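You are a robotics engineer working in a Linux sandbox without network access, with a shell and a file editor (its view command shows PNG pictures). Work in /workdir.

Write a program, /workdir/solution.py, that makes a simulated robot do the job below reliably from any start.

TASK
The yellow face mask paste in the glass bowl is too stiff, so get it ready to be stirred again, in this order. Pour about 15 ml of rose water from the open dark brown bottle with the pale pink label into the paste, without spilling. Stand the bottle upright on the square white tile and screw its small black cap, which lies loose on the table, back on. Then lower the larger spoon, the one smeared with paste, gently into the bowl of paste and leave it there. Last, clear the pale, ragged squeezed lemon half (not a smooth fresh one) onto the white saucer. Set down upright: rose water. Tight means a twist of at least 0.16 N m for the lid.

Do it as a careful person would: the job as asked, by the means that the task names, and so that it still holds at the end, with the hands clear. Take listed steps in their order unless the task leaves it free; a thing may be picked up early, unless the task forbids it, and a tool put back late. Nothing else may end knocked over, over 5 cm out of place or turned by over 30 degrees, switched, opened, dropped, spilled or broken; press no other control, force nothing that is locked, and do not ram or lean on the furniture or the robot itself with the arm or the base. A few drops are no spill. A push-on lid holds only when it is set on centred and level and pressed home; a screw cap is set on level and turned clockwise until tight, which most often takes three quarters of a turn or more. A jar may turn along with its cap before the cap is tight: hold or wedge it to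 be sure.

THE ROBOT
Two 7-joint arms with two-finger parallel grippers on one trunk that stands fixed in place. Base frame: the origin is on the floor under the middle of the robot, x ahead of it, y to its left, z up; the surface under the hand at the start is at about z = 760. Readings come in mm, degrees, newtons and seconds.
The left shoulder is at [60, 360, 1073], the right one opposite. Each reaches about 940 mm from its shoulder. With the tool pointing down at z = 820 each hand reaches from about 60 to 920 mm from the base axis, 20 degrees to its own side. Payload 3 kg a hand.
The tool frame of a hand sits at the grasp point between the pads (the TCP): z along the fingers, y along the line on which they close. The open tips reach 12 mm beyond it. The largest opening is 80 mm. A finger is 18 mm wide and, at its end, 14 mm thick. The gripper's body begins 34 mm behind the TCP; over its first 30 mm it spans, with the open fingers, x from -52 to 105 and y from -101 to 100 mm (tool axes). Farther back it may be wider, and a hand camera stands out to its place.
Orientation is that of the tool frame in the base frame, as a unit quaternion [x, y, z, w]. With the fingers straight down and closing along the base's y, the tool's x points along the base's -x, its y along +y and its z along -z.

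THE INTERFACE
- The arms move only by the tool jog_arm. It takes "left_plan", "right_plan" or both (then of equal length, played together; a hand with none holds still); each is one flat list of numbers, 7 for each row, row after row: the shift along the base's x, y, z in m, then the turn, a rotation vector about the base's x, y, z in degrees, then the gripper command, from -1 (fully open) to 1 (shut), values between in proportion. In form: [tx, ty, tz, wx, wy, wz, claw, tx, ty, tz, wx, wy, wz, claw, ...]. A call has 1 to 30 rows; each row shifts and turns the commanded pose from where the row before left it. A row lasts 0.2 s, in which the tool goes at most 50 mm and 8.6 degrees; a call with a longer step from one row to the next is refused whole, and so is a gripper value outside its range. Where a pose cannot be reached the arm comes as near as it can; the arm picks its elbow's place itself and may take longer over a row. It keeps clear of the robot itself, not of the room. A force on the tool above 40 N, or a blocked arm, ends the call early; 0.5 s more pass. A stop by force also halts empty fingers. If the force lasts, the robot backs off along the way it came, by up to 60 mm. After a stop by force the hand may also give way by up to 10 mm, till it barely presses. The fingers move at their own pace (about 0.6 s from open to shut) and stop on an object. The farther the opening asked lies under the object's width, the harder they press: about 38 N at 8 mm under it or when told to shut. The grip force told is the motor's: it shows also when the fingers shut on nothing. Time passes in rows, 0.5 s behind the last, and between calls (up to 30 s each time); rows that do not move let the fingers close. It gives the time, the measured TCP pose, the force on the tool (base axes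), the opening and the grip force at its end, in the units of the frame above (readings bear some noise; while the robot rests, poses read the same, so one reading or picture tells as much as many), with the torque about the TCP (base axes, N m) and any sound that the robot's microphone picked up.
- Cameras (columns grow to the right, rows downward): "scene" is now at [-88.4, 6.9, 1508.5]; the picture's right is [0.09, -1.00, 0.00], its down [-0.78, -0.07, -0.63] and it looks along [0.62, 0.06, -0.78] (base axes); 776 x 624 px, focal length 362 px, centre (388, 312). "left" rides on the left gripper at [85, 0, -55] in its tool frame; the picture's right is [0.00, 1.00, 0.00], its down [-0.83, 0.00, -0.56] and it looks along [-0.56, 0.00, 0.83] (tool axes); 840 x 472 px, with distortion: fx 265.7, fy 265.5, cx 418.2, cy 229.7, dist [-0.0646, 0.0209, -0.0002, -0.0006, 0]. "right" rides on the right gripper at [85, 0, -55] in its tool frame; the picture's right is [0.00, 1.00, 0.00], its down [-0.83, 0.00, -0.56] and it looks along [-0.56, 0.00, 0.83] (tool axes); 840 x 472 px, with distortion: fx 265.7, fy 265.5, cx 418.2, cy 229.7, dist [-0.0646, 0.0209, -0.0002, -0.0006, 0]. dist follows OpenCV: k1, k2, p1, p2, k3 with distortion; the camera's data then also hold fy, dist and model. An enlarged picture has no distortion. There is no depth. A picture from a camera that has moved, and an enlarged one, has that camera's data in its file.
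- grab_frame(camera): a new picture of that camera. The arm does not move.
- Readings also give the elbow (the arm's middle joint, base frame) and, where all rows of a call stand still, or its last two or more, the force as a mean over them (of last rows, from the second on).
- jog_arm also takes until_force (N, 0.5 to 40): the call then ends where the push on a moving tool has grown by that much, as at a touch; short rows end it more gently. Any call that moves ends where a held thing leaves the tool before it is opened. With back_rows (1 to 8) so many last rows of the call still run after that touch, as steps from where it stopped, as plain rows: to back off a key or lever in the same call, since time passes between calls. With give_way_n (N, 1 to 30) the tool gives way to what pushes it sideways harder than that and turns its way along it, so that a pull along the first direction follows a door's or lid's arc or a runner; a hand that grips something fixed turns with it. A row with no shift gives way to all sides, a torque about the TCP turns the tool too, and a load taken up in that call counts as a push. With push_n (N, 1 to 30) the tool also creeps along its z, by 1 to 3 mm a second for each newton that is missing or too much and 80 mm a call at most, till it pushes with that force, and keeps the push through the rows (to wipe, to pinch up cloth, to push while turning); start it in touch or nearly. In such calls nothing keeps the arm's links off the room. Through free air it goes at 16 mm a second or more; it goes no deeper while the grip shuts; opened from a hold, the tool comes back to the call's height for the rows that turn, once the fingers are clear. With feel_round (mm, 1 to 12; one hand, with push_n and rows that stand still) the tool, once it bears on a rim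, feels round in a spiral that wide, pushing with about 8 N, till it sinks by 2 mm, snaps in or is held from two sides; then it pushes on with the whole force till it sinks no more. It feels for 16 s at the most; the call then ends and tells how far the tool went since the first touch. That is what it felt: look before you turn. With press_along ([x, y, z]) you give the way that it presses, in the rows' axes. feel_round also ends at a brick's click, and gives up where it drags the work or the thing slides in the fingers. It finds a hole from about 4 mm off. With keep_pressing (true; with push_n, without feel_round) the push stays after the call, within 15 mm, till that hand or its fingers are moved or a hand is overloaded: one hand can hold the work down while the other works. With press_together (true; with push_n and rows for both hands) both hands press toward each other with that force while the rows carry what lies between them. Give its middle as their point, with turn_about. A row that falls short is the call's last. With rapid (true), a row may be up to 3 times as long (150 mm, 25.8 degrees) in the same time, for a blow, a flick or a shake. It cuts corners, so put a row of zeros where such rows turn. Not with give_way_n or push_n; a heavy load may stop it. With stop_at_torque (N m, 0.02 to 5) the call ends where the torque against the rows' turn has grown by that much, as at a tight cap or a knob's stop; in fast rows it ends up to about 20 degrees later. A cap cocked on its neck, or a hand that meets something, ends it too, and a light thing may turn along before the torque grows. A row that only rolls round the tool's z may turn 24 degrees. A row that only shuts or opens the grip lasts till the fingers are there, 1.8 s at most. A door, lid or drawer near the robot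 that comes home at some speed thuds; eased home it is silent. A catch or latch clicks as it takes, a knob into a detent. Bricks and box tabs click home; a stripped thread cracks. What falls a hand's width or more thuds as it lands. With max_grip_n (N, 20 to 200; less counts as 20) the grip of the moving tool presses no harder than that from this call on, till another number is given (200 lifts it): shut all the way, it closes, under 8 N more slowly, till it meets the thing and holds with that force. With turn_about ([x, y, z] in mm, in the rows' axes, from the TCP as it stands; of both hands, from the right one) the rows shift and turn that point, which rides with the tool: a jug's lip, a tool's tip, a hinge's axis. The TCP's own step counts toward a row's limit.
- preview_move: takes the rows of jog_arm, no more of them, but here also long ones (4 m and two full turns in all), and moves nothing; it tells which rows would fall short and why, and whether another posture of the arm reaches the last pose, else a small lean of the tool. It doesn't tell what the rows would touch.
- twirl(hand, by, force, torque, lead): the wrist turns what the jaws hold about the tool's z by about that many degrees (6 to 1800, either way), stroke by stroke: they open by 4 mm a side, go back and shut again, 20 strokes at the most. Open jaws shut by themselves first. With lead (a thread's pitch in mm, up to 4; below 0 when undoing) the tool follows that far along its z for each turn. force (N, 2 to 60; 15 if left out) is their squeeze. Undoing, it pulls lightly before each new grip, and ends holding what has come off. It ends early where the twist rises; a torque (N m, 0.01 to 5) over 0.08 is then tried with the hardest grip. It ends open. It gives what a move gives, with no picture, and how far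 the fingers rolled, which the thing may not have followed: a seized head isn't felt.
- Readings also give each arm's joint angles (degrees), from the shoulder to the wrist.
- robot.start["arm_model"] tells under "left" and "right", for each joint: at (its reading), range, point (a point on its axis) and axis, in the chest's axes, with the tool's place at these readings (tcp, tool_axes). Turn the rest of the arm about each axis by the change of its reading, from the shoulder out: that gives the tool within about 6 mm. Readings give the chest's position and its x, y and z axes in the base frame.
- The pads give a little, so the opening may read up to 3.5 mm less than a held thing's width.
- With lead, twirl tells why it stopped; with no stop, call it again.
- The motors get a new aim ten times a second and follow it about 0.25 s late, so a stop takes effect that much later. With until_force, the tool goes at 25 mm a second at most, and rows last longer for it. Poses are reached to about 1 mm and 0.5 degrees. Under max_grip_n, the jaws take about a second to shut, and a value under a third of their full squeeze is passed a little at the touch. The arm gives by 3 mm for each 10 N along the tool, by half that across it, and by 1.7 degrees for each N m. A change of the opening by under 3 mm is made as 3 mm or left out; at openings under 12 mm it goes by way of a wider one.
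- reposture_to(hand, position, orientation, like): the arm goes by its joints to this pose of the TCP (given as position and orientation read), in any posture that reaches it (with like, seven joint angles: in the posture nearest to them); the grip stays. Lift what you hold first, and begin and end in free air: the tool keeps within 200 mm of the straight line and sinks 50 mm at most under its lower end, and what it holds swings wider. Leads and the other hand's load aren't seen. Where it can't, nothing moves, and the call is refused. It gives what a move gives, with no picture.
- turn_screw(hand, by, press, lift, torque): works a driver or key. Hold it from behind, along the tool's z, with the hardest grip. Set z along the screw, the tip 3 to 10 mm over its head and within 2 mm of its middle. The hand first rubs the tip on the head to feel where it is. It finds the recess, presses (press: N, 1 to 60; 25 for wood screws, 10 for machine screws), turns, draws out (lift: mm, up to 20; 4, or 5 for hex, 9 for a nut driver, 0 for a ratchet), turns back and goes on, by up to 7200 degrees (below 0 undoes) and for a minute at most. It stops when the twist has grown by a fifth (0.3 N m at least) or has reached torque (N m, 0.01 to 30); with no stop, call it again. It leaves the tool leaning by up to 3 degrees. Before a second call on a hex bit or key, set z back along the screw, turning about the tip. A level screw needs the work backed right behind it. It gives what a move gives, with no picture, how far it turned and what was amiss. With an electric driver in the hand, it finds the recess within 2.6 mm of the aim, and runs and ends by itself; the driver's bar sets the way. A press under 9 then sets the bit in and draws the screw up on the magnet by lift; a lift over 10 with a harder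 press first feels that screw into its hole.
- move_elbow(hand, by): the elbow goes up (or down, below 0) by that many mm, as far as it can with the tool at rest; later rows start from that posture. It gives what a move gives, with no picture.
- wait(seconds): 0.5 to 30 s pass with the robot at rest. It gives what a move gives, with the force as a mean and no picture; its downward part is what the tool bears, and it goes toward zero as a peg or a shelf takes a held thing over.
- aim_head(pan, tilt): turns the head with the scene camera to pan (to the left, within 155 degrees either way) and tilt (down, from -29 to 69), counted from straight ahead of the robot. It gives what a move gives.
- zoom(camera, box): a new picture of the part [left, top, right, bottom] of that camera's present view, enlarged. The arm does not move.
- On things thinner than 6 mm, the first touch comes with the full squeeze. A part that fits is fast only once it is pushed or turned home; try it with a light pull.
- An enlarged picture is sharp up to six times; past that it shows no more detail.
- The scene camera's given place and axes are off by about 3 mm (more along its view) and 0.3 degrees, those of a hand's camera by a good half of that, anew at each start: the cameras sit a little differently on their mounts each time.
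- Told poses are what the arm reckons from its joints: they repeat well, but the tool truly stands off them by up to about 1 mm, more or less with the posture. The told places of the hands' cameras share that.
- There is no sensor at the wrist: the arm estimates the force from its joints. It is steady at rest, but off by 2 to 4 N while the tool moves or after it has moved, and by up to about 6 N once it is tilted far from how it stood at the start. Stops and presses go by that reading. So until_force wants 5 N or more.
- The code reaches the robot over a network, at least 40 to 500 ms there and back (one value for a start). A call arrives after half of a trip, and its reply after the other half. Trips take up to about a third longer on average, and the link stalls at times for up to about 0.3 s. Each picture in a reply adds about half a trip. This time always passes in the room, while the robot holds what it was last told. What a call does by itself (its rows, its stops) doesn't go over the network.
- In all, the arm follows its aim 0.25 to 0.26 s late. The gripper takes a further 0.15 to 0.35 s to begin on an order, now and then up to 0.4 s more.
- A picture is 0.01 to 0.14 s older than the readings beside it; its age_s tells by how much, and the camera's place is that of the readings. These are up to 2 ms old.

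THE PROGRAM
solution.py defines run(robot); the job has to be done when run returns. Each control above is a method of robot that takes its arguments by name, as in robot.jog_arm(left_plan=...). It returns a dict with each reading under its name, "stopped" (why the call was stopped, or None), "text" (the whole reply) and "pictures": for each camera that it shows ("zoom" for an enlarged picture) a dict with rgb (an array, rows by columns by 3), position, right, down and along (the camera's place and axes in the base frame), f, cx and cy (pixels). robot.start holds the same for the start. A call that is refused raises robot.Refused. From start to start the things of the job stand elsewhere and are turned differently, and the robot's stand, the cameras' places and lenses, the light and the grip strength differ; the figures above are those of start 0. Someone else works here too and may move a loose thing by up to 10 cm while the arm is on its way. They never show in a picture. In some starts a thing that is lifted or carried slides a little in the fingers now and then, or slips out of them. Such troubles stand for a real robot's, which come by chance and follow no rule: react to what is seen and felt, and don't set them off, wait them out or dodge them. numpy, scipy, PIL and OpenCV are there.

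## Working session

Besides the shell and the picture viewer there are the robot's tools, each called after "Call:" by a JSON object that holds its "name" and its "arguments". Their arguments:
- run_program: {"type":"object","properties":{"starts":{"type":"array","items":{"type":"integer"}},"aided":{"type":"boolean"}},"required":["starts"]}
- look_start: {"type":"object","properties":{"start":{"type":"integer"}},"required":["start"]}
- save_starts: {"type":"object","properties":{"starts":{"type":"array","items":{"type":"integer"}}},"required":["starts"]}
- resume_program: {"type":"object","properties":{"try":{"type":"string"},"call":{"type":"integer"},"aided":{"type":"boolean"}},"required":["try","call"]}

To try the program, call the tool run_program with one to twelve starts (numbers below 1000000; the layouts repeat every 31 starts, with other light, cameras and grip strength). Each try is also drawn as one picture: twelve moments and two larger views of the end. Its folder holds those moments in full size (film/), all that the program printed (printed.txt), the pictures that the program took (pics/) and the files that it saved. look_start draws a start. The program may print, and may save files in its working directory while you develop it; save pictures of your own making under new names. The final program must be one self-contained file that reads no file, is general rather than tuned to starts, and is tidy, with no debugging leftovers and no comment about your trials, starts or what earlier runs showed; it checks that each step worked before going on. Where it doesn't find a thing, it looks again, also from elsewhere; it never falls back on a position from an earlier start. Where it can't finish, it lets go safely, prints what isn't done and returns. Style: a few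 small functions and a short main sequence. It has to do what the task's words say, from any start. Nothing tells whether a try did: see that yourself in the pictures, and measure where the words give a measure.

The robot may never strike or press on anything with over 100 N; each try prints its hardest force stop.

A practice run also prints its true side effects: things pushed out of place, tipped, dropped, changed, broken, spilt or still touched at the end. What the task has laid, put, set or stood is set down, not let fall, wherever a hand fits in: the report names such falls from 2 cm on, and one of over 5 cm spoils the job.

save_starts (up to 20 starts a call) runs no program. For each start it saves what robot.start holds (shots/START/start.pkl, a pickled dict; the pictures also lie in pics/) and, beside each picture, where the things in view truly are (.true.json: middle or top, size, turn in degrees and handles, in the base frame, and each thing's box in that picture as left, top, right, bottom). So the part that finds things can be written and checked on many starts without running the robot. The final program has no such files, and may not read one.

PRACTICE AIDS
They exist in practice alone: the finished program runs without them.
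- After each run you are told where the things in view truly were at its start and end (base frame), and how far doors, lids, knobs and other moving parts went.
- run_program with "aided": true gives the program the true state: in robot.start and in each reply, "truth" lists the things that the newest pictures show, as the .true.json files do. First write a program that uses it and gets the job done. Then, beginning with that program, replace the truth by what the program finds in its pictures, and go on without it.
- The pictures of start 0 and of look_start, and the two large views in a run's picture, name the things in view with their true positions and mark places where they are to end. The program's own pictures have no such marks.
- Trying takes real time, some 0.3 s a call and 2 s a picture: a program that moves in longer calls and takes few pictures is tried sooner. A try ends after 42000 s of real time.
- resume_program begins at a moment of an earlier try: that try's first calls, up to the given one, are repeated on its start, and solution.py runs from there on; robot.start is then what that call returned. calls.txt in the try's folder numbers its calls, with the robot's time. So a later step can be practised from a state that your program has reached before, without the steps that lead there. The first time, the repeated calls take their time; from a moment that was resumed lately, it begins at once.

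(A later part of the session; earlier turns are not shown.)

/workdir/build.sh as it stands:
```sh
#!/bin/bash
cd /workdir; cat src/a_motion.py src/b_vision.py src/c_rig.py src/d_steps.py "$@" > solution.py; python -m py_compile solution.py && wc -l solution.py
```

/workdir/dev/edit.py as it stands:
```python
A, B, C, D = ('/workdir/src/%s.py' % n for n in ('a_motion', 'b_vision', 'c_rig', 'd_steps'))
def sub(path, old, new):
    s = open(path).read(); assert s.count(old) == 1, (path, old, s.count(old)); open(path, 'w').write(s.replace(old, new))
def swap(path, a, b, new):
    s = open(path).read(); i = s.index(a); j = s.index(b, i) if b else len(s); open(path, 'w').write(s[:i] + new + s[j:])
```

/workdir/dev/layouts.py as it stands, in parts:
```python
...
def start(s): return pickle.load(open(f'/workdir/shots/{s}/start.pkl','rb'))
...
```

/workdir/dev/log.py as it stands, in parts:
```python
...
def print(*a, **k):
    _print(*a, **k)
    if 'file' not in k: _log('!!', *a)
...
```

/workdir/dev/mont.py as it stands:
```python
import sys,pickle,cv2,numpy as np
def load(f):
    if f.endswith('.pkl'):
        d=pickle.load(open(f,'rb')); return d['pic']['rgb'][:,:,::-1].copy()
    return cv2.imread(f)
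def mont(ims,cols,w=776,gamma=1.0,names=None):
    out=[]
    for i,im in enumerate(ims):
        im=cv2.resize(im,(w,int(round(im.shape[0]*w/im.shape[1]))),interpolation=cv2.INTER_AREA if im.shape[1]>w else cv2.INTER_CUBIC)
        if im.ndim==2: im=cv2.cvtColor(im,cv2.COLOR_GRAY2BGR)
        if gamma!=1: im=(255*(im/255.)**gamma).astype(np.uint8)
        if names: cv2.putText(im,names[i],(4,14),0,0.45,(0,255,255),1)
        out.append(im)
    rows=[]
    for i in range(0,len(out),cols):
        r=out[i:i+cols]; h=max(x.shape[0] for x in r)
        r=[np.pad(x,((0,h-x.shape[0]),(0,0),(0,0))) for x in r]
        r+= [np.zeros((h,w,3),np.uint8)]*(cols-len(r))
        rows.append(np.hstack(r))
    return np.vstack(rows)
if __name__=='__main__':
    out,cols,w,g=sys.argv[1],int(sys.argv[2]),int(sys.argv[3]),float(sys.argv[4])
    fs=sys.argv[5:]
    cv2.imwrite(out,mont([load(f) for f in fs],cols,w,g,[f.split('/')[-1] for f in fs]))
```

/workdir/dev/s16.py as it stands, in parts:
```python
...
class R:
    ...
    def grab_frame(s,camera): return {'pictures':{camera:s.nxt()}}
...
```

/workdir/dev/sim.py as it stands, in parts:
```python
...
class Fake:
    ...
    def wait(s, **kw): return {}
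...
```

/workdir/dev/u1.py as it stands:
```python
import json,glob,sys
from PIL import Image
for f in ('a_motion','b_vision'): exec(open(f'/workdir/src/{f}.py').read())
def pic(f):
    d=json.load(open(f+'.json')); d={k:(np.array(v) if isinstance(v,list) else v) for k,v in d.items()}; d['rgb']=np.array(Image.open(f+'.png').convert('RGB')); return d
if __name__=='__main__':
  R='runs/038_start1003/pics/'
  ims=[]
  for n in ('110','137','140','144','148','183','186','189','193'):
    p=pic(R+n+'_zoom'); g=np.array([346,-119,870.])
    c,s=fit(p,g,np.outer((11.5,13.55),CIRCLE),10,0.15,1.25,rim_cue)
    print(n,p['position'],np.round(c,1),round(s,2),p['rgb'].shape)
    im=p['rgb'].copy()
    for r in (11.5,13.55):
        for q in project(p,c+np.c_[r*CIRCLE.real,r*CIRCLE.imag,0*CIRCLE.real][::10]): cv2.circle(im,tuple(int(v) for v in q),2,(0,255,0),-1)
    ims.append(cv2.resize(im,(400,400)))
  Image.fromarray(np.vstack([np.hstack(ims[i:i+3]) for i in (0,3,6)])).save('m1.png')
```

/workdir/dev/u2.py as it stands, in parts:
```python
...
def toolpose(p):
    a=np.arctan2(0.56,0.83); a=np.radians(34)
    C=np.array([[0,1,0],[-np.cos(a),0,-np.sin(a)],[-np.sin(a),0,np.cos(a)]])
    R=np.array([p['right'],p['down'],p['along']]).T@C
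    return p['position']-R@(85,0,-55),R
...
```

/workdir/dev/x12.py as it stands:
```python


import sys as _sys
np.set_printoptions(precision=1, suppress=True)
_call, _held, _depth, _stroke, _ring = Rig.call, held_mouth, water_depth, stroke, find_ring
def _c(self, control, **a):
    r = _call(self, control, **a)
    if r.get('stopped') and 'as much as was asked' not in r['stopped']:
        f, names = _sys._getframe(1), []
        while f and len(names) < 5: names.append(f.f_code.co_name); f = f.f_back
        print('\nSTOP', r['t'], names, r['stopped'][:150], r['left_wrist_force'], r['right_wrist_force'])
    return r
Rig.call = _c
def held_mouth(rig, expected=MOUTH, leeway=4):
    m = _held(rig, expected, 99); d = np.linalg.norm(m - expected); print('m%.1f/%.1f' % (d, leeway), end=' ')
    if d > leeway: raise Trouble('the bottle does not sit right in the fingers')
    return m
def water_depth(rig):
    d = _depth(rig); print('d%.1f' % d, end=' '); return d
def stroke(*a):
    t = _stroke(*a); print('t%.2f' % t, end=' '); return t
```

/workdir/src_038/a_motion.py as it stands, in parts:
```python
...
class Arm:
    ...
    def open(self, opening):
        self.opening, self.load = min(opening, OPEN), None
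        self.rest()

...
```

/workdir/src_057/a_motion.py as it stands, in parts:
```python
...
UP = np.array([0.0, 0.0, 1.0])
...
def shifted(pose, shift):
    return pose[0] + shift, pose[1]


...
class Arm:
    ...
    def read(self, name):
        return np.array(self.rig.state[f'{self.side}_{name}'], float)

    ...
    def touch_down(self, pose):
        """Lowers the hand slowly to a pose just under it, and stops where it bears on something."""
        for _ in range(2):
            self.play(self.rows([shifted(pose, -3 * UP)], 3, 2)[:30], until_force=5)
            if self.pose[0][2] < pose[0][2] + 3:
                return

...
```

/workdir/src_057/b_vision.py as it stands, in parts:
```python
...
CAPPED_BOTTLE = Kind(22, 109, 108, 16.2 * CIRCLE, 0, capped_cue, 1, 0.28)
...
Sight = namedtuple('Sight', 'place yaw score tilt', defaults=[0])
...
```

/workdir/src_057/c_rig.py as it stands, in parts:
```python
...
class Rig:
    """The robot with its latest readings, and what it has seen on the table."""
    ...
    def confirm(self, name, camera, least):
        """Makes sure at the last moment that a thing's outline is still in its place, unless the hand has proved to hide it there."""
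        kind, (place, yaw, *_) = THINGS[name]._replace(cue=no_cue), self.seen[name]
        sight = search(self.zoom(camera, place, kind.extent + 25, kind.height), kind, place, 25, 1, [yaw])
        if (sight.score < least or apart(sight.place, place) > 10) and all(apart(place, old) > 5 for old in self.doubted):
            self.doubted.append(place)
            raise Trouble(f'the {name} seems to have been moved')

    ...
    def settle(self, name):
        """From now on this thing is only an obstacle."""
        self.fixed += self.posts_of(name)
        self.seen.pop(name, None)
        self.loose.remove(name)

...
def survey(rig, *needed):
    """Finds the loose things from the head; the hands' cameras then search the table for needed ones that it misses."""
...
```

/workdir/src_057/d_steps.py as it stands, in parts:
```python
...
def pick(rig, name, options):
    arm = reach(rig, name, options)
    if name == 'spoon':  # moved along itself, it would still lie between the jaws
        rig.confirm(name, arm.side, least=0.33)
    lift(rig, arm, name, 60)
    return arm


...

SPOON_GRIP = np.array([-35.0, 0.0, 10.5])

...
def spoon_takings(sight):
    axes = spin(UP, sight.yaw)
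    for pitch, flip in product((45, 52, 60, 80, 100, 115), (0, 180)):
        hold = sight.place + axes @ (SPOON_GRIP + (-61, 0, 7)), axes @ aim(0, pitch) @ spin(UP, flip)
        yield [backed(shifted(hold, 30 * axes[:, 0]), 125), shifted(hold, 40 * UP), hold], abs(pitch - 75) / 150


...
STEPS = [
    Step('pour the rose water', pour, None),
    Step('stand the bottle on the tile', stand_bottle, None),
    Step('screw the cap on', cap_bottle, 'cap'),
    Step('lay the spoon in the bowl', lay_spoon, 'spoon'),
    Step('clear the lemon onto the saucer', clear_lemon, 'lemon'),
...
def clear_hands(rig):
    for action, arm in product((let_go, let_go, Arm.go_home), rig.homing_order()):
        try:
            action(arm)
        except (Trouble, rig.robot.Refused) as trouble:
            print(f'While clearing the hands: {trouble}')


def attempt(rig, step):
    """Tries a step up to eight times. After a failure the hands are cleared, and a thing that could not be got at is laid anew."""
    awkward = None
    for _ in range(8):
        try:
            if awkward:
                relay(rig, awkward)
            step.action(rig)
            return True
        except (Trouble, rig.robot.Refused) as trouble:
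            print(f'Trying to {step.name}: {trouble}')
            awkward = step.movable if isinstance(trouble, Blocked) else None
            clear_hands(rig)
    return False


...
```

Call:
{"name": "run_program", "arguments": {"starts": [1095,1096,1097,1099,1100,1101,1102,1103,1106,1109,1110,1111]}}

```text
start 1095: the program ran to its end; ended at 429 s after 276 calls; force stops 0; side effects: none; picture: runs/058_start1095/film.png
truly, at the start (base frame, mm): rose water bottle middle [789.0, -266.0, 811.0], turned 94.0 degrees; glass mixing bowl middle [658.0, -287.0, 784.0], turned -80.0 degrees; white test tile middle [495.0, -322.0, 763.0], turned -6.0 degrees; dessert spoon middle [507.0, -2.0, 767.0], turned 145.0 degrees; squeezed lemon half middle [718.0, -25.0, 775.0]; saucer middle [736.0, 158.0, 770.0], turned -156.0 degrees; lid middle [455.0, -605.0, 841.0], turned 110.0 degrees; lid middle [540.0, -140.0, 770.0], turned 90.0 degrees; cornflour tub middle [455.0, -605.0, 801.0], turned 110.0 degrees; teaspoon middle [585.0, -585.0, 767.0], turned 98.0 degrees
truly, at the end (base frame, mm): rose water bottle middle [497.0, -323.0, 818.0], turned 94.0 degrees; glass mixing bowl middle [658.0, -287.0, 784.0], turned -80.0 degrees; white test tile middle [495.0, -322.0, 763.0], turned -6.0 degrees; dessert spoon middle [707.0, -287.0, 802.0], turned -179.0 degrees; squeezed lemon half middle [733.0, 161.0, 779.0]; saucer middle [736.0, 158.0, 770.0], turned -156.0 degrees; lid middle [497.0, -323.0, 863.0], turned 120.0 degrees; lid middle [455.0, -605.0, 841.0], turned 110.0 degrees; dial middle [565.0, 335.0, 808.0], turned to 0.0 degrees (shut 0.0, open 355.0); cornflour tub middle [455.0, -605.0, 801.0], turned 110.0 degrees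; kitchen scale middle [515.0, 485.0, 769.0], turned 90.0 degrees; lid middle [460.0, -725.0, 852.0], turned 125.0 degrees; kitchen timer middle [565.0, 335.0, 777.0], turned 70.0 degrees; kitchen scale tare button middle [601.0, 540.0, 779.0], slid to -0.0 (shut 0.0, open 2.0); teaspoon middle [585.0, -585.0, 767.0], turned 98.0 degrees; lid middle [715.0, 450.0, 842.0], turned 90.0 degrees
truly, parts that move: dial turns from 0 (shut) to 355 (open) degrees: 0 at the start, 0 to 0 on the way, 0 at the end; kitchen scale tare button slides from 0 (shut) to 2 (open) mm: -0 at the start, -0 to -0 on the way, -0 at the end
Done.

start 1096: the program ran to its end; ended at 518 s after 289 calls; force stops 0; side effects: none; picture: runs/058_start1096/film.png
truly, at the start (base frame, mm): rose water bottle middle [374.0, -246.0, 811.0], turned -125.0 degrees; glass mixing bowl middle [758.0, -163.0, 784.0], turned -123.0 degrees; white test tile middle [343.0, -118.0, 763.0], turned 6.0 degrees; dessert spoon middle [474.0, 294.0, 767.0], turned -171.0 degrees; squeezed lemon half middle [568.0, 125.0, 775.0]; saucer middle [771.0, 237.0, 770.0], turned 98.0 degrees; lid middle [305.0, -455.0, 841.0], turned 110.0 degrees; teaspoon middle [435.0, -435.0, 767.0], turned 98.0 degrees; cornflour tub middle [305.0, -455.0, 801.0], turned 110.0 degrees; lid middle [425.0, -585.0, 829.0], turned 130.0 degrees; lid middle [310.0, -575.0, 852.0], turned 125.0 degrees; lemon juicer middle [560.0, -550.0, 797.0], turned 120.0 degrees; turmeric jar middle [425.0, -585.0, 796.0], turned 130.0 degrees; fresh lemon half middle [735.0, -355.0, 774.0]; honey jar middle [310.0, -575.0, 808.0], turned 125.0 degrees; lid middle [390.0, 10.0, 770.0], turned 90.0 degrees
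truly, at the end (base frame, mm): rose water bottle middle [342.0, -119.0, 818.0], turned -85.0 degrees; glass mixing bowl middle [758.0, -163.0, 784.0], turned -123.0 degrees; white test tile middle [343.0, -118.0, 763.0], turned 6.0 degrees; dessert spoon middle [712.0, -147.0, 803.0], turned -20.0 degrees; squeezed lemon half middle [774.0, 233.0, 779.0]; saucer middle [771.0, 237.0, 770.0], turned 98.0 degrees; lid middle [305.0, -455.0, 841.0], turned 110.0 degrees; lid middle [310.0, -575.0, 852.0], turned 125.0 degrees; dial middle [415.0, 485.0, 808.0], turned to 0.0 degrees (shut 0.0, open 355.0); lid middle [425.0, -585.0, 829.0], turned 130.0 degrees; cornflour tub middle [305.0, -455.0, 801.0], turned 110.0 degrees; kitchen timer middle [415.0, 485.0, 777.0], turned 70.0 degrees; teaspoon middle [435.0, -435.0, 767.0], turned 98.0 degrees; lid middle [565.0, 600.0, 842.0], turned 90.0 degrees; honey jar middle [310.0, -575.0, 808.0], turned 125.0 degrees; turmeric jar middle [425.0, -585.0, 796.0], turned 130.0 degrees
truly, parts that move: dial turns from 0 (shut) to 355 (open) degrees: 0 at the start, 0 to 0 on the way, 0 at the end; kitchen scale tare button slides from 0 (shut) to 2 (open) mm: -0 at the start, -0 to -0 on the way, -0 at the end
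Done.

start 1097: the program ran to its end; ended at 493 s after 292 calls; force stops 0; side effects: none; picture: runs/058_start1097/film.png
truly, at the start (base frame, mm): rose water bottle middle [718.0, -142.0, 811.0], turned -77.0 degrees; glass mixing bowl middle [822.0, -74.0, 784.0], turned -171.0 degrees; white test tile middle [636.0, -45.0, 763.0], turned -170.0 degrees; dessert spoon middle [423.0, 257.0, 767.0], turned 121.0 degrees; squeezed lemon half middle [668.0, 125.0, 775.0]; saucer middle [890.0, 276.0, 770.0], turned 116.0 degrees; teaspoon middle [535.0, -435.0, 767.0], turned 98.0 degrees; lid middle [405.0, -455.0, 841.0], turned 110.0 degrees; dial middle [515.0, 485.0, 808.0], turned to 0.0 degrees (shut 0.0, open 355.0); empty glass bowl middle [675.0, 475.0, 784.0], turned 90.0 degrees; fresh lemon half middle [835.0, -355.0, 774.0]; kitchen timer middle [515.0, 485.0, 777.0], turned 70.0 degrees; cornflour tub middle [405.0, -455.0, 801.0], turned 110.0 degrees; lid middle [665.0, 600.0, 842.0], turned 90.0 degrees; lid middle [490.0, 10.0, 770.0], turned 90.0 degrees; lemon juicer middle [660.0, -550.0, 797.0], turned 120.0 degrees
truly, at the end (base frame, mm): rose water bottle middle [636.0, -43.0, 818.0], turned -76.0 degrees; glass mixing bowl middle [822.0, -74.0, 784.0], turned -171.0 degrees; white test tile middle [636.0, -45.0, 763.0], turned -170.0 degrees; dessert spoon middle [780.0, -49.0, 802.0], turned -30.0 degrees; squeezed lemon half middle [881.0, 270.0, 779.0]; saucer middle [889.0, 276.0, 770.0], turned 117.0 degrees; lid middle [405.0, -455.0, 841.0], turned 110.0 degrees; lid middle [410.0, -575.0, 852.0], turned 125.0 degrees; cornflour tub middle [405.0, -455.0, 801.0], turned 110.0 degrees; dial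 middle [515.0, 485.0, 808.0], turned to 0.0 degrees (shut 0.0, open 355.0); lid middle [525.0, -585.0, 829.0], turned 130.0 degrees; honey jar middle [410.0, -575.0, 808.0], turned 125.0 degrees; kitchen timer middle [515.0, 485.0, 777.0], turned 70.0 degrees; teaspoon middle [535.0, -435.0, 767.0], turned 98.0 degrees; turmeric jar middle [525.0, -585.0, 796.0], turned 130.0 degrees; kitchen scale middle [465.0, 635.0, 769.0], turned 90.0 degrees
truly, parts that move: dial turns from 0 (shut) to 355 (open) degrees: 0 at the start, 0 to 0 on the way, 0 at the end; kitchen scale tare button slides from 0 (shut) to 2 (open) mm: -0 at the start, -0 to -0 on the way, -0 at the end
Done.

start 1099: the program ran to its end; ended at 515 s after 285 calls; force stops 0; side effects: none; picture: runs/058_start1099/film.png
truly, at the start (base frame, mm): rose water bottle middle [479.0, -176.0, 811.0], turned 162.0 degrees; glass mixing bowl middle [625.0, -88.0, 784.0], turned 17.0 degrees; white test tile middle [369.0, -153.0, 763.0], turned -90.0 degrees; dessert spoon middle [412.0, 160.0, 767.0], turned 179.0 degrees; squeezed lemon half middle [568.0, 125.0, 775.0]; saucer middle [756.0, 130.0, 770.0], turned 151.0 degrees; lid middle [305.0, -455.0, 841.0], turned 110.0 degrees; teaspoon middle [435.0, -435.0, 767.0], turned 98.0 degrees; empty glass bowl middle [575.0, 475.0, 784.0], turned 90.0 degrees; cornflour tub middle [305.0, -455.0, 801.0], turned 110.0 degrees; dial middle [415.0, 485.0, 808.0], turned to 0.0 degrees (shut 0.0, open 355.0); lid middle [425.0, -585.0, 829.0], turned 130.0 degrees; kitchen timer middle [415.0, 485.0, 777.0], turned 70.0 degrees; lid middle [310.0, -575.0, 852.0], turned 125.0 degrees; fresh lemon half middle [735.0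, -355.0, 774.0]; lid middle [565.0, 600.0, 842.0], turned 90.0 degrees
truly, at the end (base frame, mm): rose water bottle middle [368.0, -152.0, 818.0], turned 174.0 degrees; glass mixing bowl middle [625.0, -88.0, 784.0], turned 17.0 degrees; white test tile middle [369.0, -153.0, 763.0], turned -90.0 degrees; dessert spoon middle [674.0, -86.0, 803.0], turned 179.0 degrees; squeezed lemon half middle [759.0, 131.0, 779.0]; saucer middle [756.0, 131.0, 770.0], turned 151.0 degrees; lid middle [305.0, -455.0, 841.0], turned 110.0 degrees; lid middle [310.0, -575.0, 852.0], turned 125.0 degrees; dial middle [415.0, 485.0, 808.0], turned to 0.0 degrees (shut 0.0, open 355.0); lid middle [425.0, -585.0, 829.0], turned 130.0 degrees; cornflour tub middle [305.0, -455.0, 801.0], turned 110.0 degrees; kitchen timer middle [415.0, 485.0, 777.0], turned 70.0 degrees; teaspoon middle [435.0, -435.0, 767.0], turned 98.0 degrees; lid middle [565.0, 600.0, 842.0], turned 90.0 degrees; honey jar middle [310.0, -575.0, 808.0], turned 125.0 degrees; turmeric jar middle [425.0, -585.0, 796.0], turned 130.0 degrees
truly, parts that move: dial turns from 0 (shut) to 355 (open) degrees: 0 at the start, 0 to 0 on the way, 0 at the end; kitchen scale tare button slides from 0 (shut) to 2 (open) mm: -0 at the start, -0 to -0 on the way, -0 at the end
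Done.

start 1100: the program ran to its end; ended at 690 s after 412 calls; force stops 0; side effects: spoon was dropped, not set down; dessert spoon was let fall 11 cm into its place; picture: runs/058_start1100/film.png
truly, at the start (base frame, mm): rose water bottle middle [431.0, -128.0, 811.0], turned 102.0 degrees; glass mixing bowl middle [812.0, -84.0, 784.0], turned 22.0 degrees; white test tile middle [658.0, -213.0, 763.0], turned -76.0 degrees; dessert spoon middle [489.0, 281.0, 767.0], turned -143.0 degrees; squeezed lemon half middle [618.0, 75.0, 775.0]; saucer middle [710.0, 251.0, 770.0], turned 69.0 degrees; dial middle [465.0, 435.0, 808.0], turned to 0.0 degrees (shut 0.0, open 355.0); empty glass bowl middle [625.0, 425.0, 784.0], turned 90.0 degrees; kitchen timer middle [465.0, 435.0, 777.0], turned 70.0 degrees; teaspoon middle [485.0, -485.0, 767.0], turned 98.0 degrees; lid middle [615.0, 550.0, 842.0], turned 90.0 degrees; lid middle [355.0, -505.0, 841.0], turned 110.0 degrees; fresh lemon half middle [785.0, -405.0, 774.0]; lid middle [440.0, -40.0, 770.0], turned 90.0 degrees; small glass jar middle [615.0, 550.0, 803.0], turned 90.0 degrees; cornflour tub middle [355.0, -505.0, 801.0], turned 110.0 degrees
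truly, at the end (base frame, mm): rose water bottle middle [658.0, -216.0, 818.0], turned 115.0 degrees; glass mixing bowl middle [812.0, -84.0, 784.0], turned 22.0 degrees; white test tile middle [658.0, -213.0, 763.0], turned -76.0 degrees; dessert spoon middle [575.0, 332.0, 767.0], turned -150.0 degrees; squeezed lemon half middle [618.0, 75.0, 775.0]; saucer middle [710.0, 251.0, 770.0], turned 69.0 degrees; lid middle [355.0, -505.0, 841.0], turned 110.0 degrees; dial middle [465.0, 435.0, 808.0], turned to 0.0 degrees (shut 0.0, open 355.0); lid middle [360.0, -625.0, 852.0], turned 125.0 degrees; cornflour tub middle [355.0, -505.0, 801.0], turned 110.0 degrees; kitchen timer middle [465.0, 435.0, 777.0], turned 70.0 degrees; lid middle [475.0, -635.0, 829.0], turned 130.0 degrees; teaspoon middle [485.0, -485.0, 767.0], turned 98.0 degrees; lid middle [615.0, 550.0, 842.0], turned 90.0 degrees; honey jar middle [360.0, -625.0, 808.0], turned 125.0 degrees; kitchen scale middle [415.0, 585.0, 769.0], turned 90.0 degrees
truly, parts that move: dial turns from 0 (shut) to 355 (open) degrees: 0 at the start, 0 to 0 on the way, 0 at the end; kitchen scale tare button slides from 0 (shut) to 2 (open) mm: -0 at the start, -0 to -0 on the way, -0 at the end
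Trying to lay the spoon in the bowl: the right arm has stopped in row 4 (right hand): the held thing left the tool; the commanded pose is now the measured one
Trying to lay the spoon in the bowl: there is no free way for the hand
Trying to lay the spoon in the bowl: the left arm has stopped in row 7 (left hand): the held thing left the tool; the commanded pose is now the measured one
Trying to lay the spoon in the bowl: there is no free way for the hand
Trying to lay the spoon in the bowl: the left hand has missed its grip
Trying to lay the spoon in the bowl: there is no free way for the hand
Trying to lay the spoon in the bowl: the spoon seems to have been moved
Trying to lay the spoon in the bowl: there is no free way for the hand
Not done: lay the spoon in the bowl; clear the lemon onto the saucer

start 1101: the program ran to its end; ended at 435 s after 281 calls; force stops 0; side effects: none; picture: runs/058_start1101/film.png
truly, at the start (base frame, mm): rose water bottle middle [474.0, -230.0, 811.0], turned -76.0 degrees; glass mixing bowl middle [827.0, 1.0, 784.0], turned 44.0 degrees; white test tile middle [716.0, -187.0, 763.0], turned -134.0 degrees; dessert spoon middle [588.0, -83.0, 767.0], turned -73.0 degrees; squeezed lemon half middle [668.0, 125.0, 775.0]; saucer middle [825.0, 231.0, 770.0], turned 62.0 degrees; lid middle [405.0, -455.0, 841.0], turned 110.0 degrees; lid middle [490.0, 10.0, 770.0], turned 90.0 degrees; teaspoon middle [535.0, -435.0, 767.0], turned 98.0 degrees; dial middle [515.0, 485.0, 808.0], turned to 0.0 degrees (shut 0.0, open 355.0); cornflour tub middle [405.0, -455.0, 801.0], turned 110.0 degrees; kitchen timer middle [515.0, 485.0, 777.0], turned 70.0 degrees; lid middle [525.0, -585.0, 829.0], turned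 130.0 degrees; lid middle [410.0, -575.0, 852.0], turned 125.0 degrees; empty glass bowl middle [675.0, 475.0, 784.0], turned 90.0 degrees; lemon juicer middle [660.0, -550.0, 797.0], turned 120.0 degrees
truly, at the end (base frame, mm): rose water bottle middle [716.0, -189.0, 818.0], turned -78.0 degrees; glass mixing bowl middle [827.0, 1.0, 784.0], turned 44.0 degrees; white test tile middle [716.0, -187.0, 763.0], turned -134.0 degrees; dessert spoon middle [781.0, -15.0, 803.0], turned 21.0 degrees; squeezed lemon half middle [824.0, 230.0, 779.0]; saucer middle [827.0, 230.0, 770.0], turned 62.0 degrees; lid middle [405.0, -455.0, 841.0], turned 110.0 degrees; lid middle [410.0, -575.0, 852.0], turned 125.0 degrees; cornflour tub middle [405.0, -455.0, 801.0], turned 110.0 degrees; dial middle [515.0, 485.0, 808.0], turned to 0.0 degrees (shut 0.0, open 355.0); lid middle [525.0, -585.0, 829.0], turned 130.0 degrees; honey jar middle [410.0, -575.0, 808.0], turned 125.0 degrees; kitchen timer middle [515.0, 485.0, 777.0], turned 70.0 degrees; teaspoon middle [535.0, -435.0, 767.0], turned 98.0 degrees; turmeric jar middle [525.0, -585.0, 796.0], turned 130.0 degrees; kitchen scale middle [465.0, 635.0, 769.0], turned 90.0 degrees
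truly, parts that move: dial turns from 0 (shut) to 355 (open) degrees: 0 at the start, 0 to 0 on the way, 0 at the end; kitchen scale tare button slides from 0 (shut) to 2 (open) mm: -0 at the start, -0 to -0 on the way, -0 at the end
Done.

start 1102: the program ran to its end; ended at 505 s after 310 calls; force stops 0; side effects: none; picture: runs/058_start1102/film.png
truly, at the start (base frame, mm): rose water bottle middle [661.0, -123.0, 811.0], turned 40.0 degrees; glass mixing bowl middle [790.0, -23.0, 784.0], turned 23.0 degrees; white test tile middle [478.0, -196.0, 763.0], turned 5.0 degrees; dessert spoon middle [318.0, 214.0, 767.0], turned 52.0 degrees; squeezed lemon half middle [568.0, 125.0, 775.0]; saucer middle [751.0, 243.0, 770.0], turned -33.0 degrees; fresh lemon half middle [735.0, -355.0, 774.0]; empty glass bowl middle [575.0, 475.0, 784.0], turned 90.0 degrees; teaspoon middle [435.0, -435.0, 767.0], turned 98.0 degrees; fresh lemon half middle [756.0, -445.0, 773.0]; lemon juicer middle [560.0, -550.0, 797.0], turned 120.0 degrees; lid middle [390.0, 10.0, 770.0], turned 90.0 degrees; lid middle [305.0, -455.0, 841.0], turned 110.0 degrees; dial middle [415.0, 485.0, 808.0], turned to 0.0 degrees (shut 0.0, open 355.0); lid middle [565.0, 600.0, 842.0], turned 90.0 degrees; lid middle [425.0, -585.0, 829.0], turned 130.0 degrees
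truly, at the end (base frame, mm): rose water bottle middle [483.0, -197.0, 818.0], turned 34.0 degrees; glass mixing bowl middle [790.0, -23.0, 784.0], turned 23.0 degrees; white test tile middle [478.0, -196.0, 763.0], turned 5.0 degrees; dessert spoon middle [743.0, -9.0, 803.0], turned -20.0 degrees; squeezed lemon half middle [753.0, 242.0, 779.0]; saucer middle [751.0, 244.0, 770.0], turned -33.0 degrees; lid middle [305.0, -455.0, 841.0], turned 110.0 degrees; lid middle [310.0, -575.0, 852.0], turned 125.0 degrees; dial middle [415.0, 485.0, 808.0], turned to 0.0 degrees (shut 0.0, open 355.0); lid middle [425.0, -585.0, 829.0], turned 130.0 degrees; cornflour tub middle [305.0, -455.0, 801.0], turned 110.0 degrees; kitchen timer middle [415.0, 485.0, 777.0], turned 70.0 degrees; teaspoon middle [435.0, -435.0, 767.0], turned 98.0 degrees; lid middle [565.0, 600.0, 842.0], turned 90.0 degrees; honey jar middle [310.0, -575.0, 808.0], turned 125.0 degrees; lid middle [483.0, -197.0, 863.0], turned 120.0 degrees
truly, parts that move: dial turns from 0 (shut) to 355 (open) degrees: 0 at the start, 0 to 0 on the way, 0 at the end; kitchen scale tare button slides from 0 (shut) to 2 (open) mm: -0 at the start, -0 to -0 on the way, -0 at the end
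Done.

start 1103: the program ran to its end; ended at 578 s after 327 calls; force stops 0; side effects: none; picture: runs/058_start1103/film.png
truly, at the start (base frame, mm): rose water bottle middle [691.0, -83.0, 811.0], turned -84.0 degrees; glass mixing bowl middle [676.0, -238.0, 784.0], turned 68.0 degrees; white test tile middle [419.0, -311.0, 763.0], turned 157.0 degrees; dessert spoon middle [354.0, 216.0, 767.0], turned -55.0 degrees; squeezed lemon half middle [568.0, 25.0, 775.0]; saucer middle [814.0, 116.0, 770.0], turned -167.0 degrees; lid middle [305.0, -555.0, 841.0], turned 110.0 degrees; teaspoon middle [435.0, -535.0, 767.0], turned 98.0 degrees; empty glass bowl middle [575.0, 375.0, 784.0], turned 90.0 degrees; cornflour tub middle [305.0, -555.0, 801.0], turned 110.0 degrees; lid middle [390.0, -90.0, 770.0], turned 90.0 degrees; dial middle [415.0, 385.0, 808.0], turned to 0.0 degrees (shut 0.0, open 355.0); fresh lemon half middle [735.0, -455.0, 774.0]
truly, at the end (base frame, mm): rose water bottle middle [420.0, -311.0, 818.0], turned -102.0 degrees; glass mixing bowl middle [676.0, -238.0, 784.0], turned 68.0 degrees; white test tile middle [419.0, -311.0, 763.0], turned 157.0 degrees; dessert spoon middle [725.0, -238.0, 803.0], turned -180.0 degrees; squeezed lemon half middle [817.0, 120.0, 779.0]; saucer middle [814.0, 117.0, 770.0], turned -167.0 degrees; lid middle [420.0, -311.0, 863.0], turned 136.0 degrees; lid middle [305.0, -555.0, 841.0], turned 110.0 degrees; dial middle [415.0, 385.0, 808.0], turned to 0.0 degrees (shut 0.0, open 355.0); lid middle [565.0, 500.0, 842.0], turned 90.0 degrees; kitchen timer middle [415.0, 385.0, 777.0], turned 70.0 degrees; cornflour tub middle [305.0, -555.0, 801.0], turned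 110.0 degrees; kitchen scale middle [365.0, 535.0, 769.0], turned 90.0 degrees; teaspoon middle [435.0, -535.0, 767.0], turned 98.0 degrees; lid middle [310.0, -675.0, 852.0], turned 125.0 degrees; small glass jar middle [565.0, 500.0, 803.0], turned 90.0 degrees
truly, parts that move: dial turns from 0 (shut) to 355 (open) degrees: 0 at the start, 0 to 0 on the way, 0 at the end; kitchen scale tare button slides from 0 (shut) to 2 (open) mm: -0 at the start, -0 to -0 on the way, -0 at the end
Trying to pour the rose water: the top of the bottle is not where it should be
Done.

start 1106: the program ran to its end; ended at 446 s after 290 calls; force stops 0; side effects: none; picture: runs/058_start1106/film.png
truly, at the start (base frame, mm): rose water bottle middle [362.0, -141.0, 811.0], turned -78.0 degrees; glass mixing bowl middle [706.0, 25.0, 784.0], turned 142.0 degrees; white test tile middle [609.0, -188.0, 763.0], turned 58.0 degrees; dessert spoon middle [346.0, 185.0, 767.0], turned -90.0 degrees; squeezed lemon half middle [568.0, 125.0, 775.0]; saucer middle [802.0, 225.0, 770.0], turned -64.0 degrees; dial middle [415.0, 485.0, 808.0], turned to 0.0 degrees (shut 0.0, open 355.0); empty glass bowl middle [575.0, 475.0, 784.0], turned 90.0 degrees; fresh lemon half middle [735.0, -355.0, 774.0]; kitchen timer middle [415.0, 485.0, 777.0], turned 70.0 degrees; lid middle [390.0, 10.0, 770.0], turned 90.0 degrees; fresh lemon half middle [756.0, -445.0, 773.0]; teaspoon middle [435.0, -435.0, 767.0], turned 98.0 degrees; lemon juicer middle [560.0, -550.0, 797.0], turned 120.0 degrees; lid middle [565.0, 600.0, 842.0], turned 90.0 degrees; lid middle [305.0, -455.0, 841.0], turned 110.0 degrees
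truly, at the end (base frame, mm): rose water bottle middle [613.0, -188.0, 818.0], turned -75.0 degrees; glass mixing bowl middle [706.0, 25.0, 784.0], turned 142.0 degrees; white test tile middle [609.0, -188.0, 763.0], turned 58.0 degrees; dessert spoon middle [755.0, 27.0, 802.0], turned -179.0 degrees; squeezed lemon half middle [801.0, 227.0, 779.0]; saucer middle [801.0, 226.0, 770.0], turned -64.0 degrees; lid middle [305.0, -455.0, 841.0], turned 110.0 degrees; lid middle [310.0, -575.0, 852.0], turned 125.0 degrees; dial middle [415.0, 485.0, 808.0], turned to 0.0 degrees (shut 0.0, open 355.0); lid middle [425.0, -585.0, 829.0], turned 130.0 degrees; cornflour tub middle [305.0, -455.0, 801.0], turned 110.0 degrees; kitchen timer middle [415.0, 485.0, 777.0], turned 70.0 degrees; teaspoon middle [435.0, -435.0, 767.0], turned 98.0 degrees; lid middle [565.0, 600.0, 842.0], turned 90.0 degrees; honey jar middle [310.0, -575.0, 808.0], turned 125.0 degrees; turmeric jar middle [425.0, -585.0, 796.0], turned 130.0 degrees
truly, parts that move: dial turns from 0 (shut) to 355 (open) degrees: 0 at the start, 0 to 0 on the way, 0 at the end; kitchen scale tare button slides from 0 (shut) to 2 (open) mm: -0 at the start, -0 to -0 on the way, -0 at the end
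Done.

start 1109: the program ran to its end; ended at 415 s after 282 calls; force stops 0; side effects: none; picture: runs/058_start1109/film.png
truly, at the start (base frame, mm): rose water bottle middle [537.0, -309.0, 811.0], turned 27.0 degrees; glass mixing bowl middle [843.0, -219.0, 784.0], turned 34.0 degrees; white test tile middle [587.0, -178.0, 763.0], turned 38.0 degrees; dessert spoon middle [413.0, 21.0, 767.0], turned 151.0 degrees; squeezed lemon half middle [618.0, 25.0, 775.0]; saucer middle [582.0, 193.0, 770.0], turned -178.0 degrees; lid middle [355.0, -555.0, 841.0], turned 110.0 degrees; teaspoon middle [485.0, -535.0, 767.0], turned 98.0 degrees; cornflour tub middle [355.0, -555.0, 801.0], turned 110.0 degrees; lid middle [440.0, -90.0, 770.0], turned 90.0 degrees; dial middle [465.0, 385.0, 808.0], turned to 0.0 degrees (shut 0.0, open 355.0); empty glass bowl middle [625.0, 375.0, 784.0], turned 90.0 degrees; lid middle [475.0, -685.0, 829.0], turned 130.0 degrees; fresh lemon half middle [785.0, -455.0, 774.0]; kitchen timer middle [465.0, 385.0, 777.0], turned 70.0 degrees; lid middle [360.0, -675.0, 852.0], turned 125.0 degrees
truly, at the end (base frame, mm): rose water bottle middle [585.0, -178.0, 818.0], turned 64.0 degrees; glass mixing bowl middle [843.0, -219.0, 784.0], turned 34.0 degrees; white test tile middle [587.0, -178.0, 763.0], turned 38.0 degrees; dessert spoon middle [811.0, -182.0, 803.0], turned -49.0 degrees; squeezed lemon half middle [580.0, 189.0, 779.0]; saucer middle [582.0, 193.0, 770.0], turned -178.0 degrees; lid middle [355.0, -555.0, 841.0], turned 110.0 degrees; dial middle [465.0, 385.0, 808.0], turned to 0.0 degrees (shut 0.0, open 355.0); cornflour tub middle [355.0, -555.0, 801.0], turned 110.0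 degrees; kitchen timer middle [465.0, 385.0, 777.0], turned 70.0 degrees; lid middle [615.0, 500.0, 842.0], turned 90.0 degrees; lid middle [360.0, -675.0, 852.0], turned 125.0 degrees; kitchen scale middle [415.0, 535.0, 769.0], turned 90.0 degrees; teaspoon middle [485.0, -535.0, 767.0], turned 98.0 degrees; lid middle [475.0, -685.0, 829.0], turned 130.0 degrees; kitchen scale tare button middle [501.0, 590.0, 779.0], slid to -0.0 (shut 0.0, open 2.0)
truly, parts that move: dial turns from 0 (shut) to 355 (open) degrees: 0 at the start, 0 to 0 on the way, 0 at the end; kitchen scale tare button slides from 0 (shut) to 2 (open) mm: -0 at the start, -0 to -0 on the way, -0 at the end
Done.

start 1110: the program ran to its end; ended at 492 s after 312 calls; force stops 0; side effects: none; picture: runs/058_start1110/film.png
truly, at the start (base frame, mm): rose water bottle middle [318.0, -113.0, 811.0], turned 64.0 degrees; glass mixing bowl middle [743.0, -140.0, 784.0], turned 57.0 degrees; white test tile middle [475.0, -124.0, 763.0], turned 1.0 degrees; dessert spoon middle [369.0, 83.0, 767.0], turned 149.0 degrees; squeezed lemon half middle [568.0, 25.0, 775.0]; saucer middle [713.0, 118.0, 770.0], turned -167.0 degrees; lid middle [390.0, -90.0, 770.0], turned 90.0 degrees; dial middle [415.0, 385.0, 808.0], turned to 0.0 degrees (shut 0.0, open 355.0); empty glass bowl middle [575.0, 375.0, 784.0], turned 90.0 degrees; kitchen timer middle [415.0, 385.0, 777.0], turned 70.0 degrees; lid middle [565.0, 500.0, 842.0], turned 90.0 degrees; lid middle [305.0, -555.0, 841.0], turned 110.0 degrees; teaspoon middle [435.0, -535.0, 767.0], turned 98.0 degrees
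truly, at the end (base frame, mm): rose water bottle middle [477.0, -124.0, 818.0], turned 45.0 degrees; glass mixing bowl middle [743.0, -140.0, 784.0], turned 57.0 degrees; white test tile middle [475.0, -124.0, 763.0], turned 1.0 degrees; dessert spoon middle [792.0, -140.0, 803.0], turned 179.0 degrees; squeezed lemon half middle [716.0, 118.0, 779.0]; saucer middle [714.0, 118.0, 770.0], turned -167.0 degrees; lid middle [305.0, -555.0, 841.0], turned 110.0 degrees; dial middle [415.0, 385.0, 808.0], turned to 0.0 degrees (shut 0.0, open 355.0); lid middle [565.0, 500.0, 842.0], turned 90.0 degrees; kitchen timer middle [415.0, 385.0, 777.0], turned 70.0 degrees; cornflour tub middle [305.0, -555.0, 801.0], turned 110.0 degrees; teaspoon middle [435.0, -535.0, 767.0], turned 98.0 degrees; kitchen scale middle [365.0, 535.0, 769.0], turned 90.0 degrees; lid middle [310.0, -675.0, 852.0], turned 125.0 degrees; small glass jar middle [565.0, 500.0, 803.0], turned 90.0 degrees; kitchen scale tare button middle [451.0, 590.0, 779.0], slid to -0.0 (shut 0.0, open 2.0)
truly, parts that move: dial turns from 0 (shut) to 355 (open) degrees: 0 at the start, 0 to 0 on the way, 0 at the end; kitchen scale tare button slides from 0 (shut) to 2 (open) mm: -0 at the start, -0 to -0 on the way, -0 at the end
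Trying to lay the spoon in the bowl: the right arm has stopped in row 7 (right hand): the held thing left the tool; the commanded pose is now the measured one
Done.

start 1111: the program ran to its end; ended at 633 s after 338 calls; force stops 0; side effects: none; picture: runs/058_start1111/film.png
truly, at the start (base frame, mm): rose water bottle middle [638.0, -123.0, 811.0], turned -58.0 degrees; glass mixing bowl middle [852.0, 36.0, 784.0], turned -81.0 degrees; white test tile middle [540.0, -251.0, 763.0], turned 130.0 degrees; dessert spoon middle [470.0, 289.0, 767.0], turned -75.0 degrees; squeezed lemon half middle [668.0, 125.0, 775.0]; saucer middle [923.0, 356.0, 770.0], turned -59.0 degrees; dial middle [515.0, 485.0, 808.0], turned to 0.0 degrees (shut 0.0, open 355.0); lid middle [405.0, -455.0, 841.0], turned 110.0 degrees; teaspoon middle [535.0, -435.0, 767.0], turned 98.0 degrees; lid middle [490.0, 10.0, 770.0], turned 90.0 degrees; kitchen timer middle [515.0, 485.0, 777.0], turned 70.0 degrees; empty glass bowl middle [675.0, 475.0, 784.0], turned 90.0 degrees; cornflour tub middle [405.0, -455.0, 801.0], turned 110.0 degrees; lid middle [525.0, -585.0, 829.0], turned 130.0 degrees; fresh lemon half middle [835.0, -355.0, 774.0]; lemon juicer middle [660.0, -550.0, 797.0], turned 120.0 degrees
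truly, at the end (base frame, mm): rose water bottle middle [541.0, -251.0, 818.0], turned -39.0 degrees; glass mixing bowl middle [852.0, 36.0, 784.0], turned -81.0 degrees; white test tile middle [540.0, -251.0, 763.0], turned 130.0 degrees; dessert spoon middle [844.0, 84.0, 802.0], turned -81.0 degrees; squeezed lemon half middle [908.0, 354.0, 779.0]; saucer middle [922.0, 357.0, 770.0], turned -59.0 degrees; lid middle [405.0, -455.0, 841.0], turned 110.0 degrees; lid middle [410.0, -575.0, 852.0], turned 125.0 degrees; cornflour tub middle [405.0, -455.0, 801.0], turned 110.0 degrees; dial middle [515.0, 485.0, 808.0], turned to 0.0 degrees (shut 0.0, open 355.0); lid middle [525.0, -585.0, 829.0], turned 130.0 degrees; lid middle [541.0, -251.0, 863.0], turned 148.0 degrees; honey jar middle [410.0, -575.0, 808.0], turned 125.0 degrees; kitchen timer middle [515.0, 485.0, 777.0], turned 70.0 degrees; teaspoon middle [535.0, -435.0, 767.0], turned 98.0 degrees; turmeric jar middle [525.0, -585.0, 796.0], turned 130.0 degrees
truly, parts that move: dial turns from 0 (shut) to 355 (open) degrees: 0 at the start, 0 to 0 on the way, 0 at the end; kitchen scale tare button slides from 0 (shut) to 2 (open) mm: -0 at the start, -0 to -0 on the way, -0 at the end
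Trying to lay the spoon in the bowl: the spoon seems to have been moved
Done.
```

```bash
cd /workdir; md5sum solution.py; python dev/u9.py 058 | awk '{print $1, $NF}' | tr '\n' ';'; echo; grep -c . /tmp/all.txt; grep -c "FAILED\|Traceback" /tmp/all.txt; grep -o "[a-z_.]*:NONE" /tmp/all.txt | sort | uniq -c; R=runs/058_start1100; ls $R/pics | grep png | grep -v zoom | tail -24 | tr '\n' ' '; echo; awk '$1>215 {printf "%s:%s ", $1, substr($4,1,2)}' $R/calls.txt | sed 's/[0-9]*:zo /./g' | cut -c1-1100
```

```text
9d4eae0d2bf99fc98fc2f3a9a4fa7417  solution.py
1095 15.4;1096 15.1;1097 15.4;1099 15.8;1100 14.6;1101 13.9;1102 12.8;1103 15.2;1106 13.3;1109 16.9;1110 15.9;1111 15.7;
31
0
151_right.png 156_right.png 161_left.png 164_left.png 174_right.png 179_right.png 184_right.png 224_right.png 234_scene.png 253_right.png 256_right.png 277_scene.png 297_scene.png 306_left.png 309_left.png 329_scene.png 349_scene.png 358_left.png 361_left.png 381_scene.png 400_scene.png 409_left.png 412_left.png 431_scene.png 
.217:jo 218:gr .220:jo 221:jo 222:pr 223:jo 224:jo 225:jo 226:jo 227:jo 228:jo 229:jo 230:jo 231:jo 232:jo 233:jo 234:jo 235:jo 236:jo 237:ai 238:gr ......245:jo 246:jo 247:jo 248:jo 249:jo 250:jo 251:jo 252:jo 253:jo 254:jo 255:jo 256:ai 257:gr ......264:pr 265:jo 266:gr .268:jo 269:gr .271:jo 272:jo 273:jo 274:jo 275:jo 276:jo 277:jo 278:jo 279:jo 280:jo 281:jo 282:jo 283:jo 284:jo 285:jo 286:jo 287:ai 288:gr ......295:jo 296:jo 297:jo 298:jo 299:jo 300:jo 301:jo 302:jo 303:jo 304:jo 305:jo 306:ai 307:gr ......314:pr 315:jo 316:gr .318:jo 319:gr .321:jo 322:jo 323:jo 324:jo 325:jo 326:jo 327:jo 328:jo 329:jo 330:jo 331:jo 332:jo 333:jo 334:jo 335:jo 336:jo 337:ai 338:gr ......345:jo 346:jo 347:jo 348:jo 349:jo 350:jo 351:jo 352:jo 353:jo 354:jo 355:jo 356:ai 357:gr ......364:pr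 365:jo 366:gr .368:jo 369:gr .371:jo 372:jo 373:jo 374:jo 375:jo 376:jo 377:jo 378:jo 379:jo 380:jo 381:jo 382:jo 383:jo 384:jo 385:re 386:ai 387:gr ......394:jo 395:jo 396:jo 397:jo 398:jo 399:jo 400:jo 401:jo 402:jo 403:jo 404:jo 405:jo 406:jo 407:jo 408:jo 409:jo 410:jo 411:jo 412:jo 
```

```bash
cd /workdir && P=runs/058_start1100/pics; python dev/mont.py m1.png 4 430 0.8 $P/235_*.png $P/256_*.png $P/278_*.png $P/309_*.png $P/330_*.png $P/358_*.png $P/361_*.png $P/412_*.png; cat > /tmp/a.py <<'E'
exec(open('dev/u2.py').read().split("if __name__=='__main__':\n  D")[0])
np.set_printoptions(precision=2, suppress=True)
for n in ('256_right','309_left','361_left','412_left'):
    p,R=toolpose(pic(f'runs/058_start1100/pics/{n}')); print(n,p,R[:,2],round(np.degrees(np.arctan2(-R[2,2],R[2,0]))))
E
python /tmp/a.py
```

```text
256_right [517.18 301.9  777.2 ] [ 0.14  0.1  -0.99] 80
309_left [607.02 318.5  778.01] [-0.18 -0.01 -0.98] 100
361_left [592.57 342.45 778.21] [ 0.15  0.11 -0.98] 101
412_left [602.88 338.37 778.24] [ 0.16  0.08 -0.98] 100
```

View /workdir/m1.png

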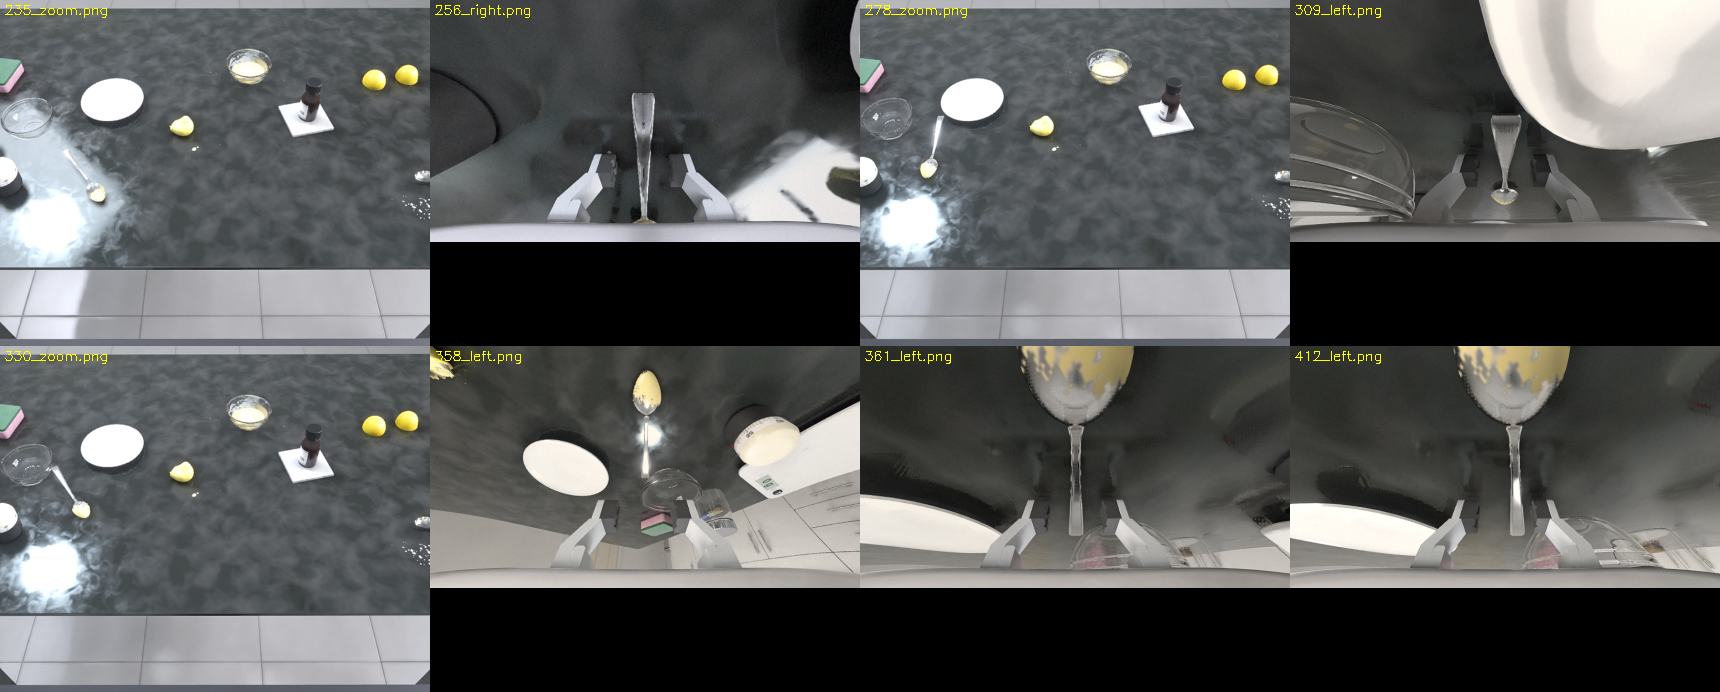

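```bash
cd /workdir && cat > /tmp/e.py <<'E'
exec(open('dev/edit.py').read())
sub(D,"SPOON_GRIP = np.array([-35.0, 0.0, 10.5])","SPOON_GRIP = np.array([-35.0, 0.0, 8.5])")
sub(D,"(SPOON_GRIP + (-61, 0, 7))","(SPOON_GRIP + (-61, 0, 11))")
sub(D,"""    if name == 'spoon':  # moved along itself, it would still lie between the jaws
        rig.confirm(name, arm.side, least=0.33)
""","""    if name == 'spoon':
        rig.confirm(name, arm.side, least=0.33)  # moved along itself, it would still lie between the jaws
        arm.touch_down(shifted(arm.pose, -5 * UP))  # its handle lies so low that the fingertips have to feel for the table
""")
sub(D,"Tries a step up to eight times.","Tries a step up to twelve times.")
sub(D,"""    awkward = None
    for _ in range(8):""","""    awkward = None
    for _ in range(12):""")
E
python /tmp/e.py; cat >> dev/x12.py <<'E'
_lift = lift
def lift(rig, arm, name, height):
    f = arm.read('wrist_force')
    try: _lift(rig, arm, name, height)
    finally:
        if name == 'spoon': print('\nSPOON', arm.load and (arm.load.origin[0], arm.load.width), f, arm.read('wrist_force'))
E
cat > dev/x14.py <<'E'


def run(robot):
    robot.start.update({k: v for k, v in robot.wait(seconds=0.5).items() if k != 'pictures'})
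    for side in ('left', 'right'):
        robot.start['pictures'].update(robot.grab_frame(camera=side)['pictures'])
    rig = Rig(robot)
    rig.kinds['bottle'] = CAPPED_BOTTLE
    rig.floors['bottle'] = 767
    rig.seen['bottle'] = Sight(np.array([658.0, -216, 767]), 0, 1)
    for name in ('cap', 'tile'):
        rig.loose.remove(name)
    survey(rig)
    rig.settle('bottle')
    print([attempt(rig, step) for step in STEPS[3:]])
    clear_hands(rig)
E
./build.sh dev/x12.py dev/x14.py
```

```text
1400 solution.py
```

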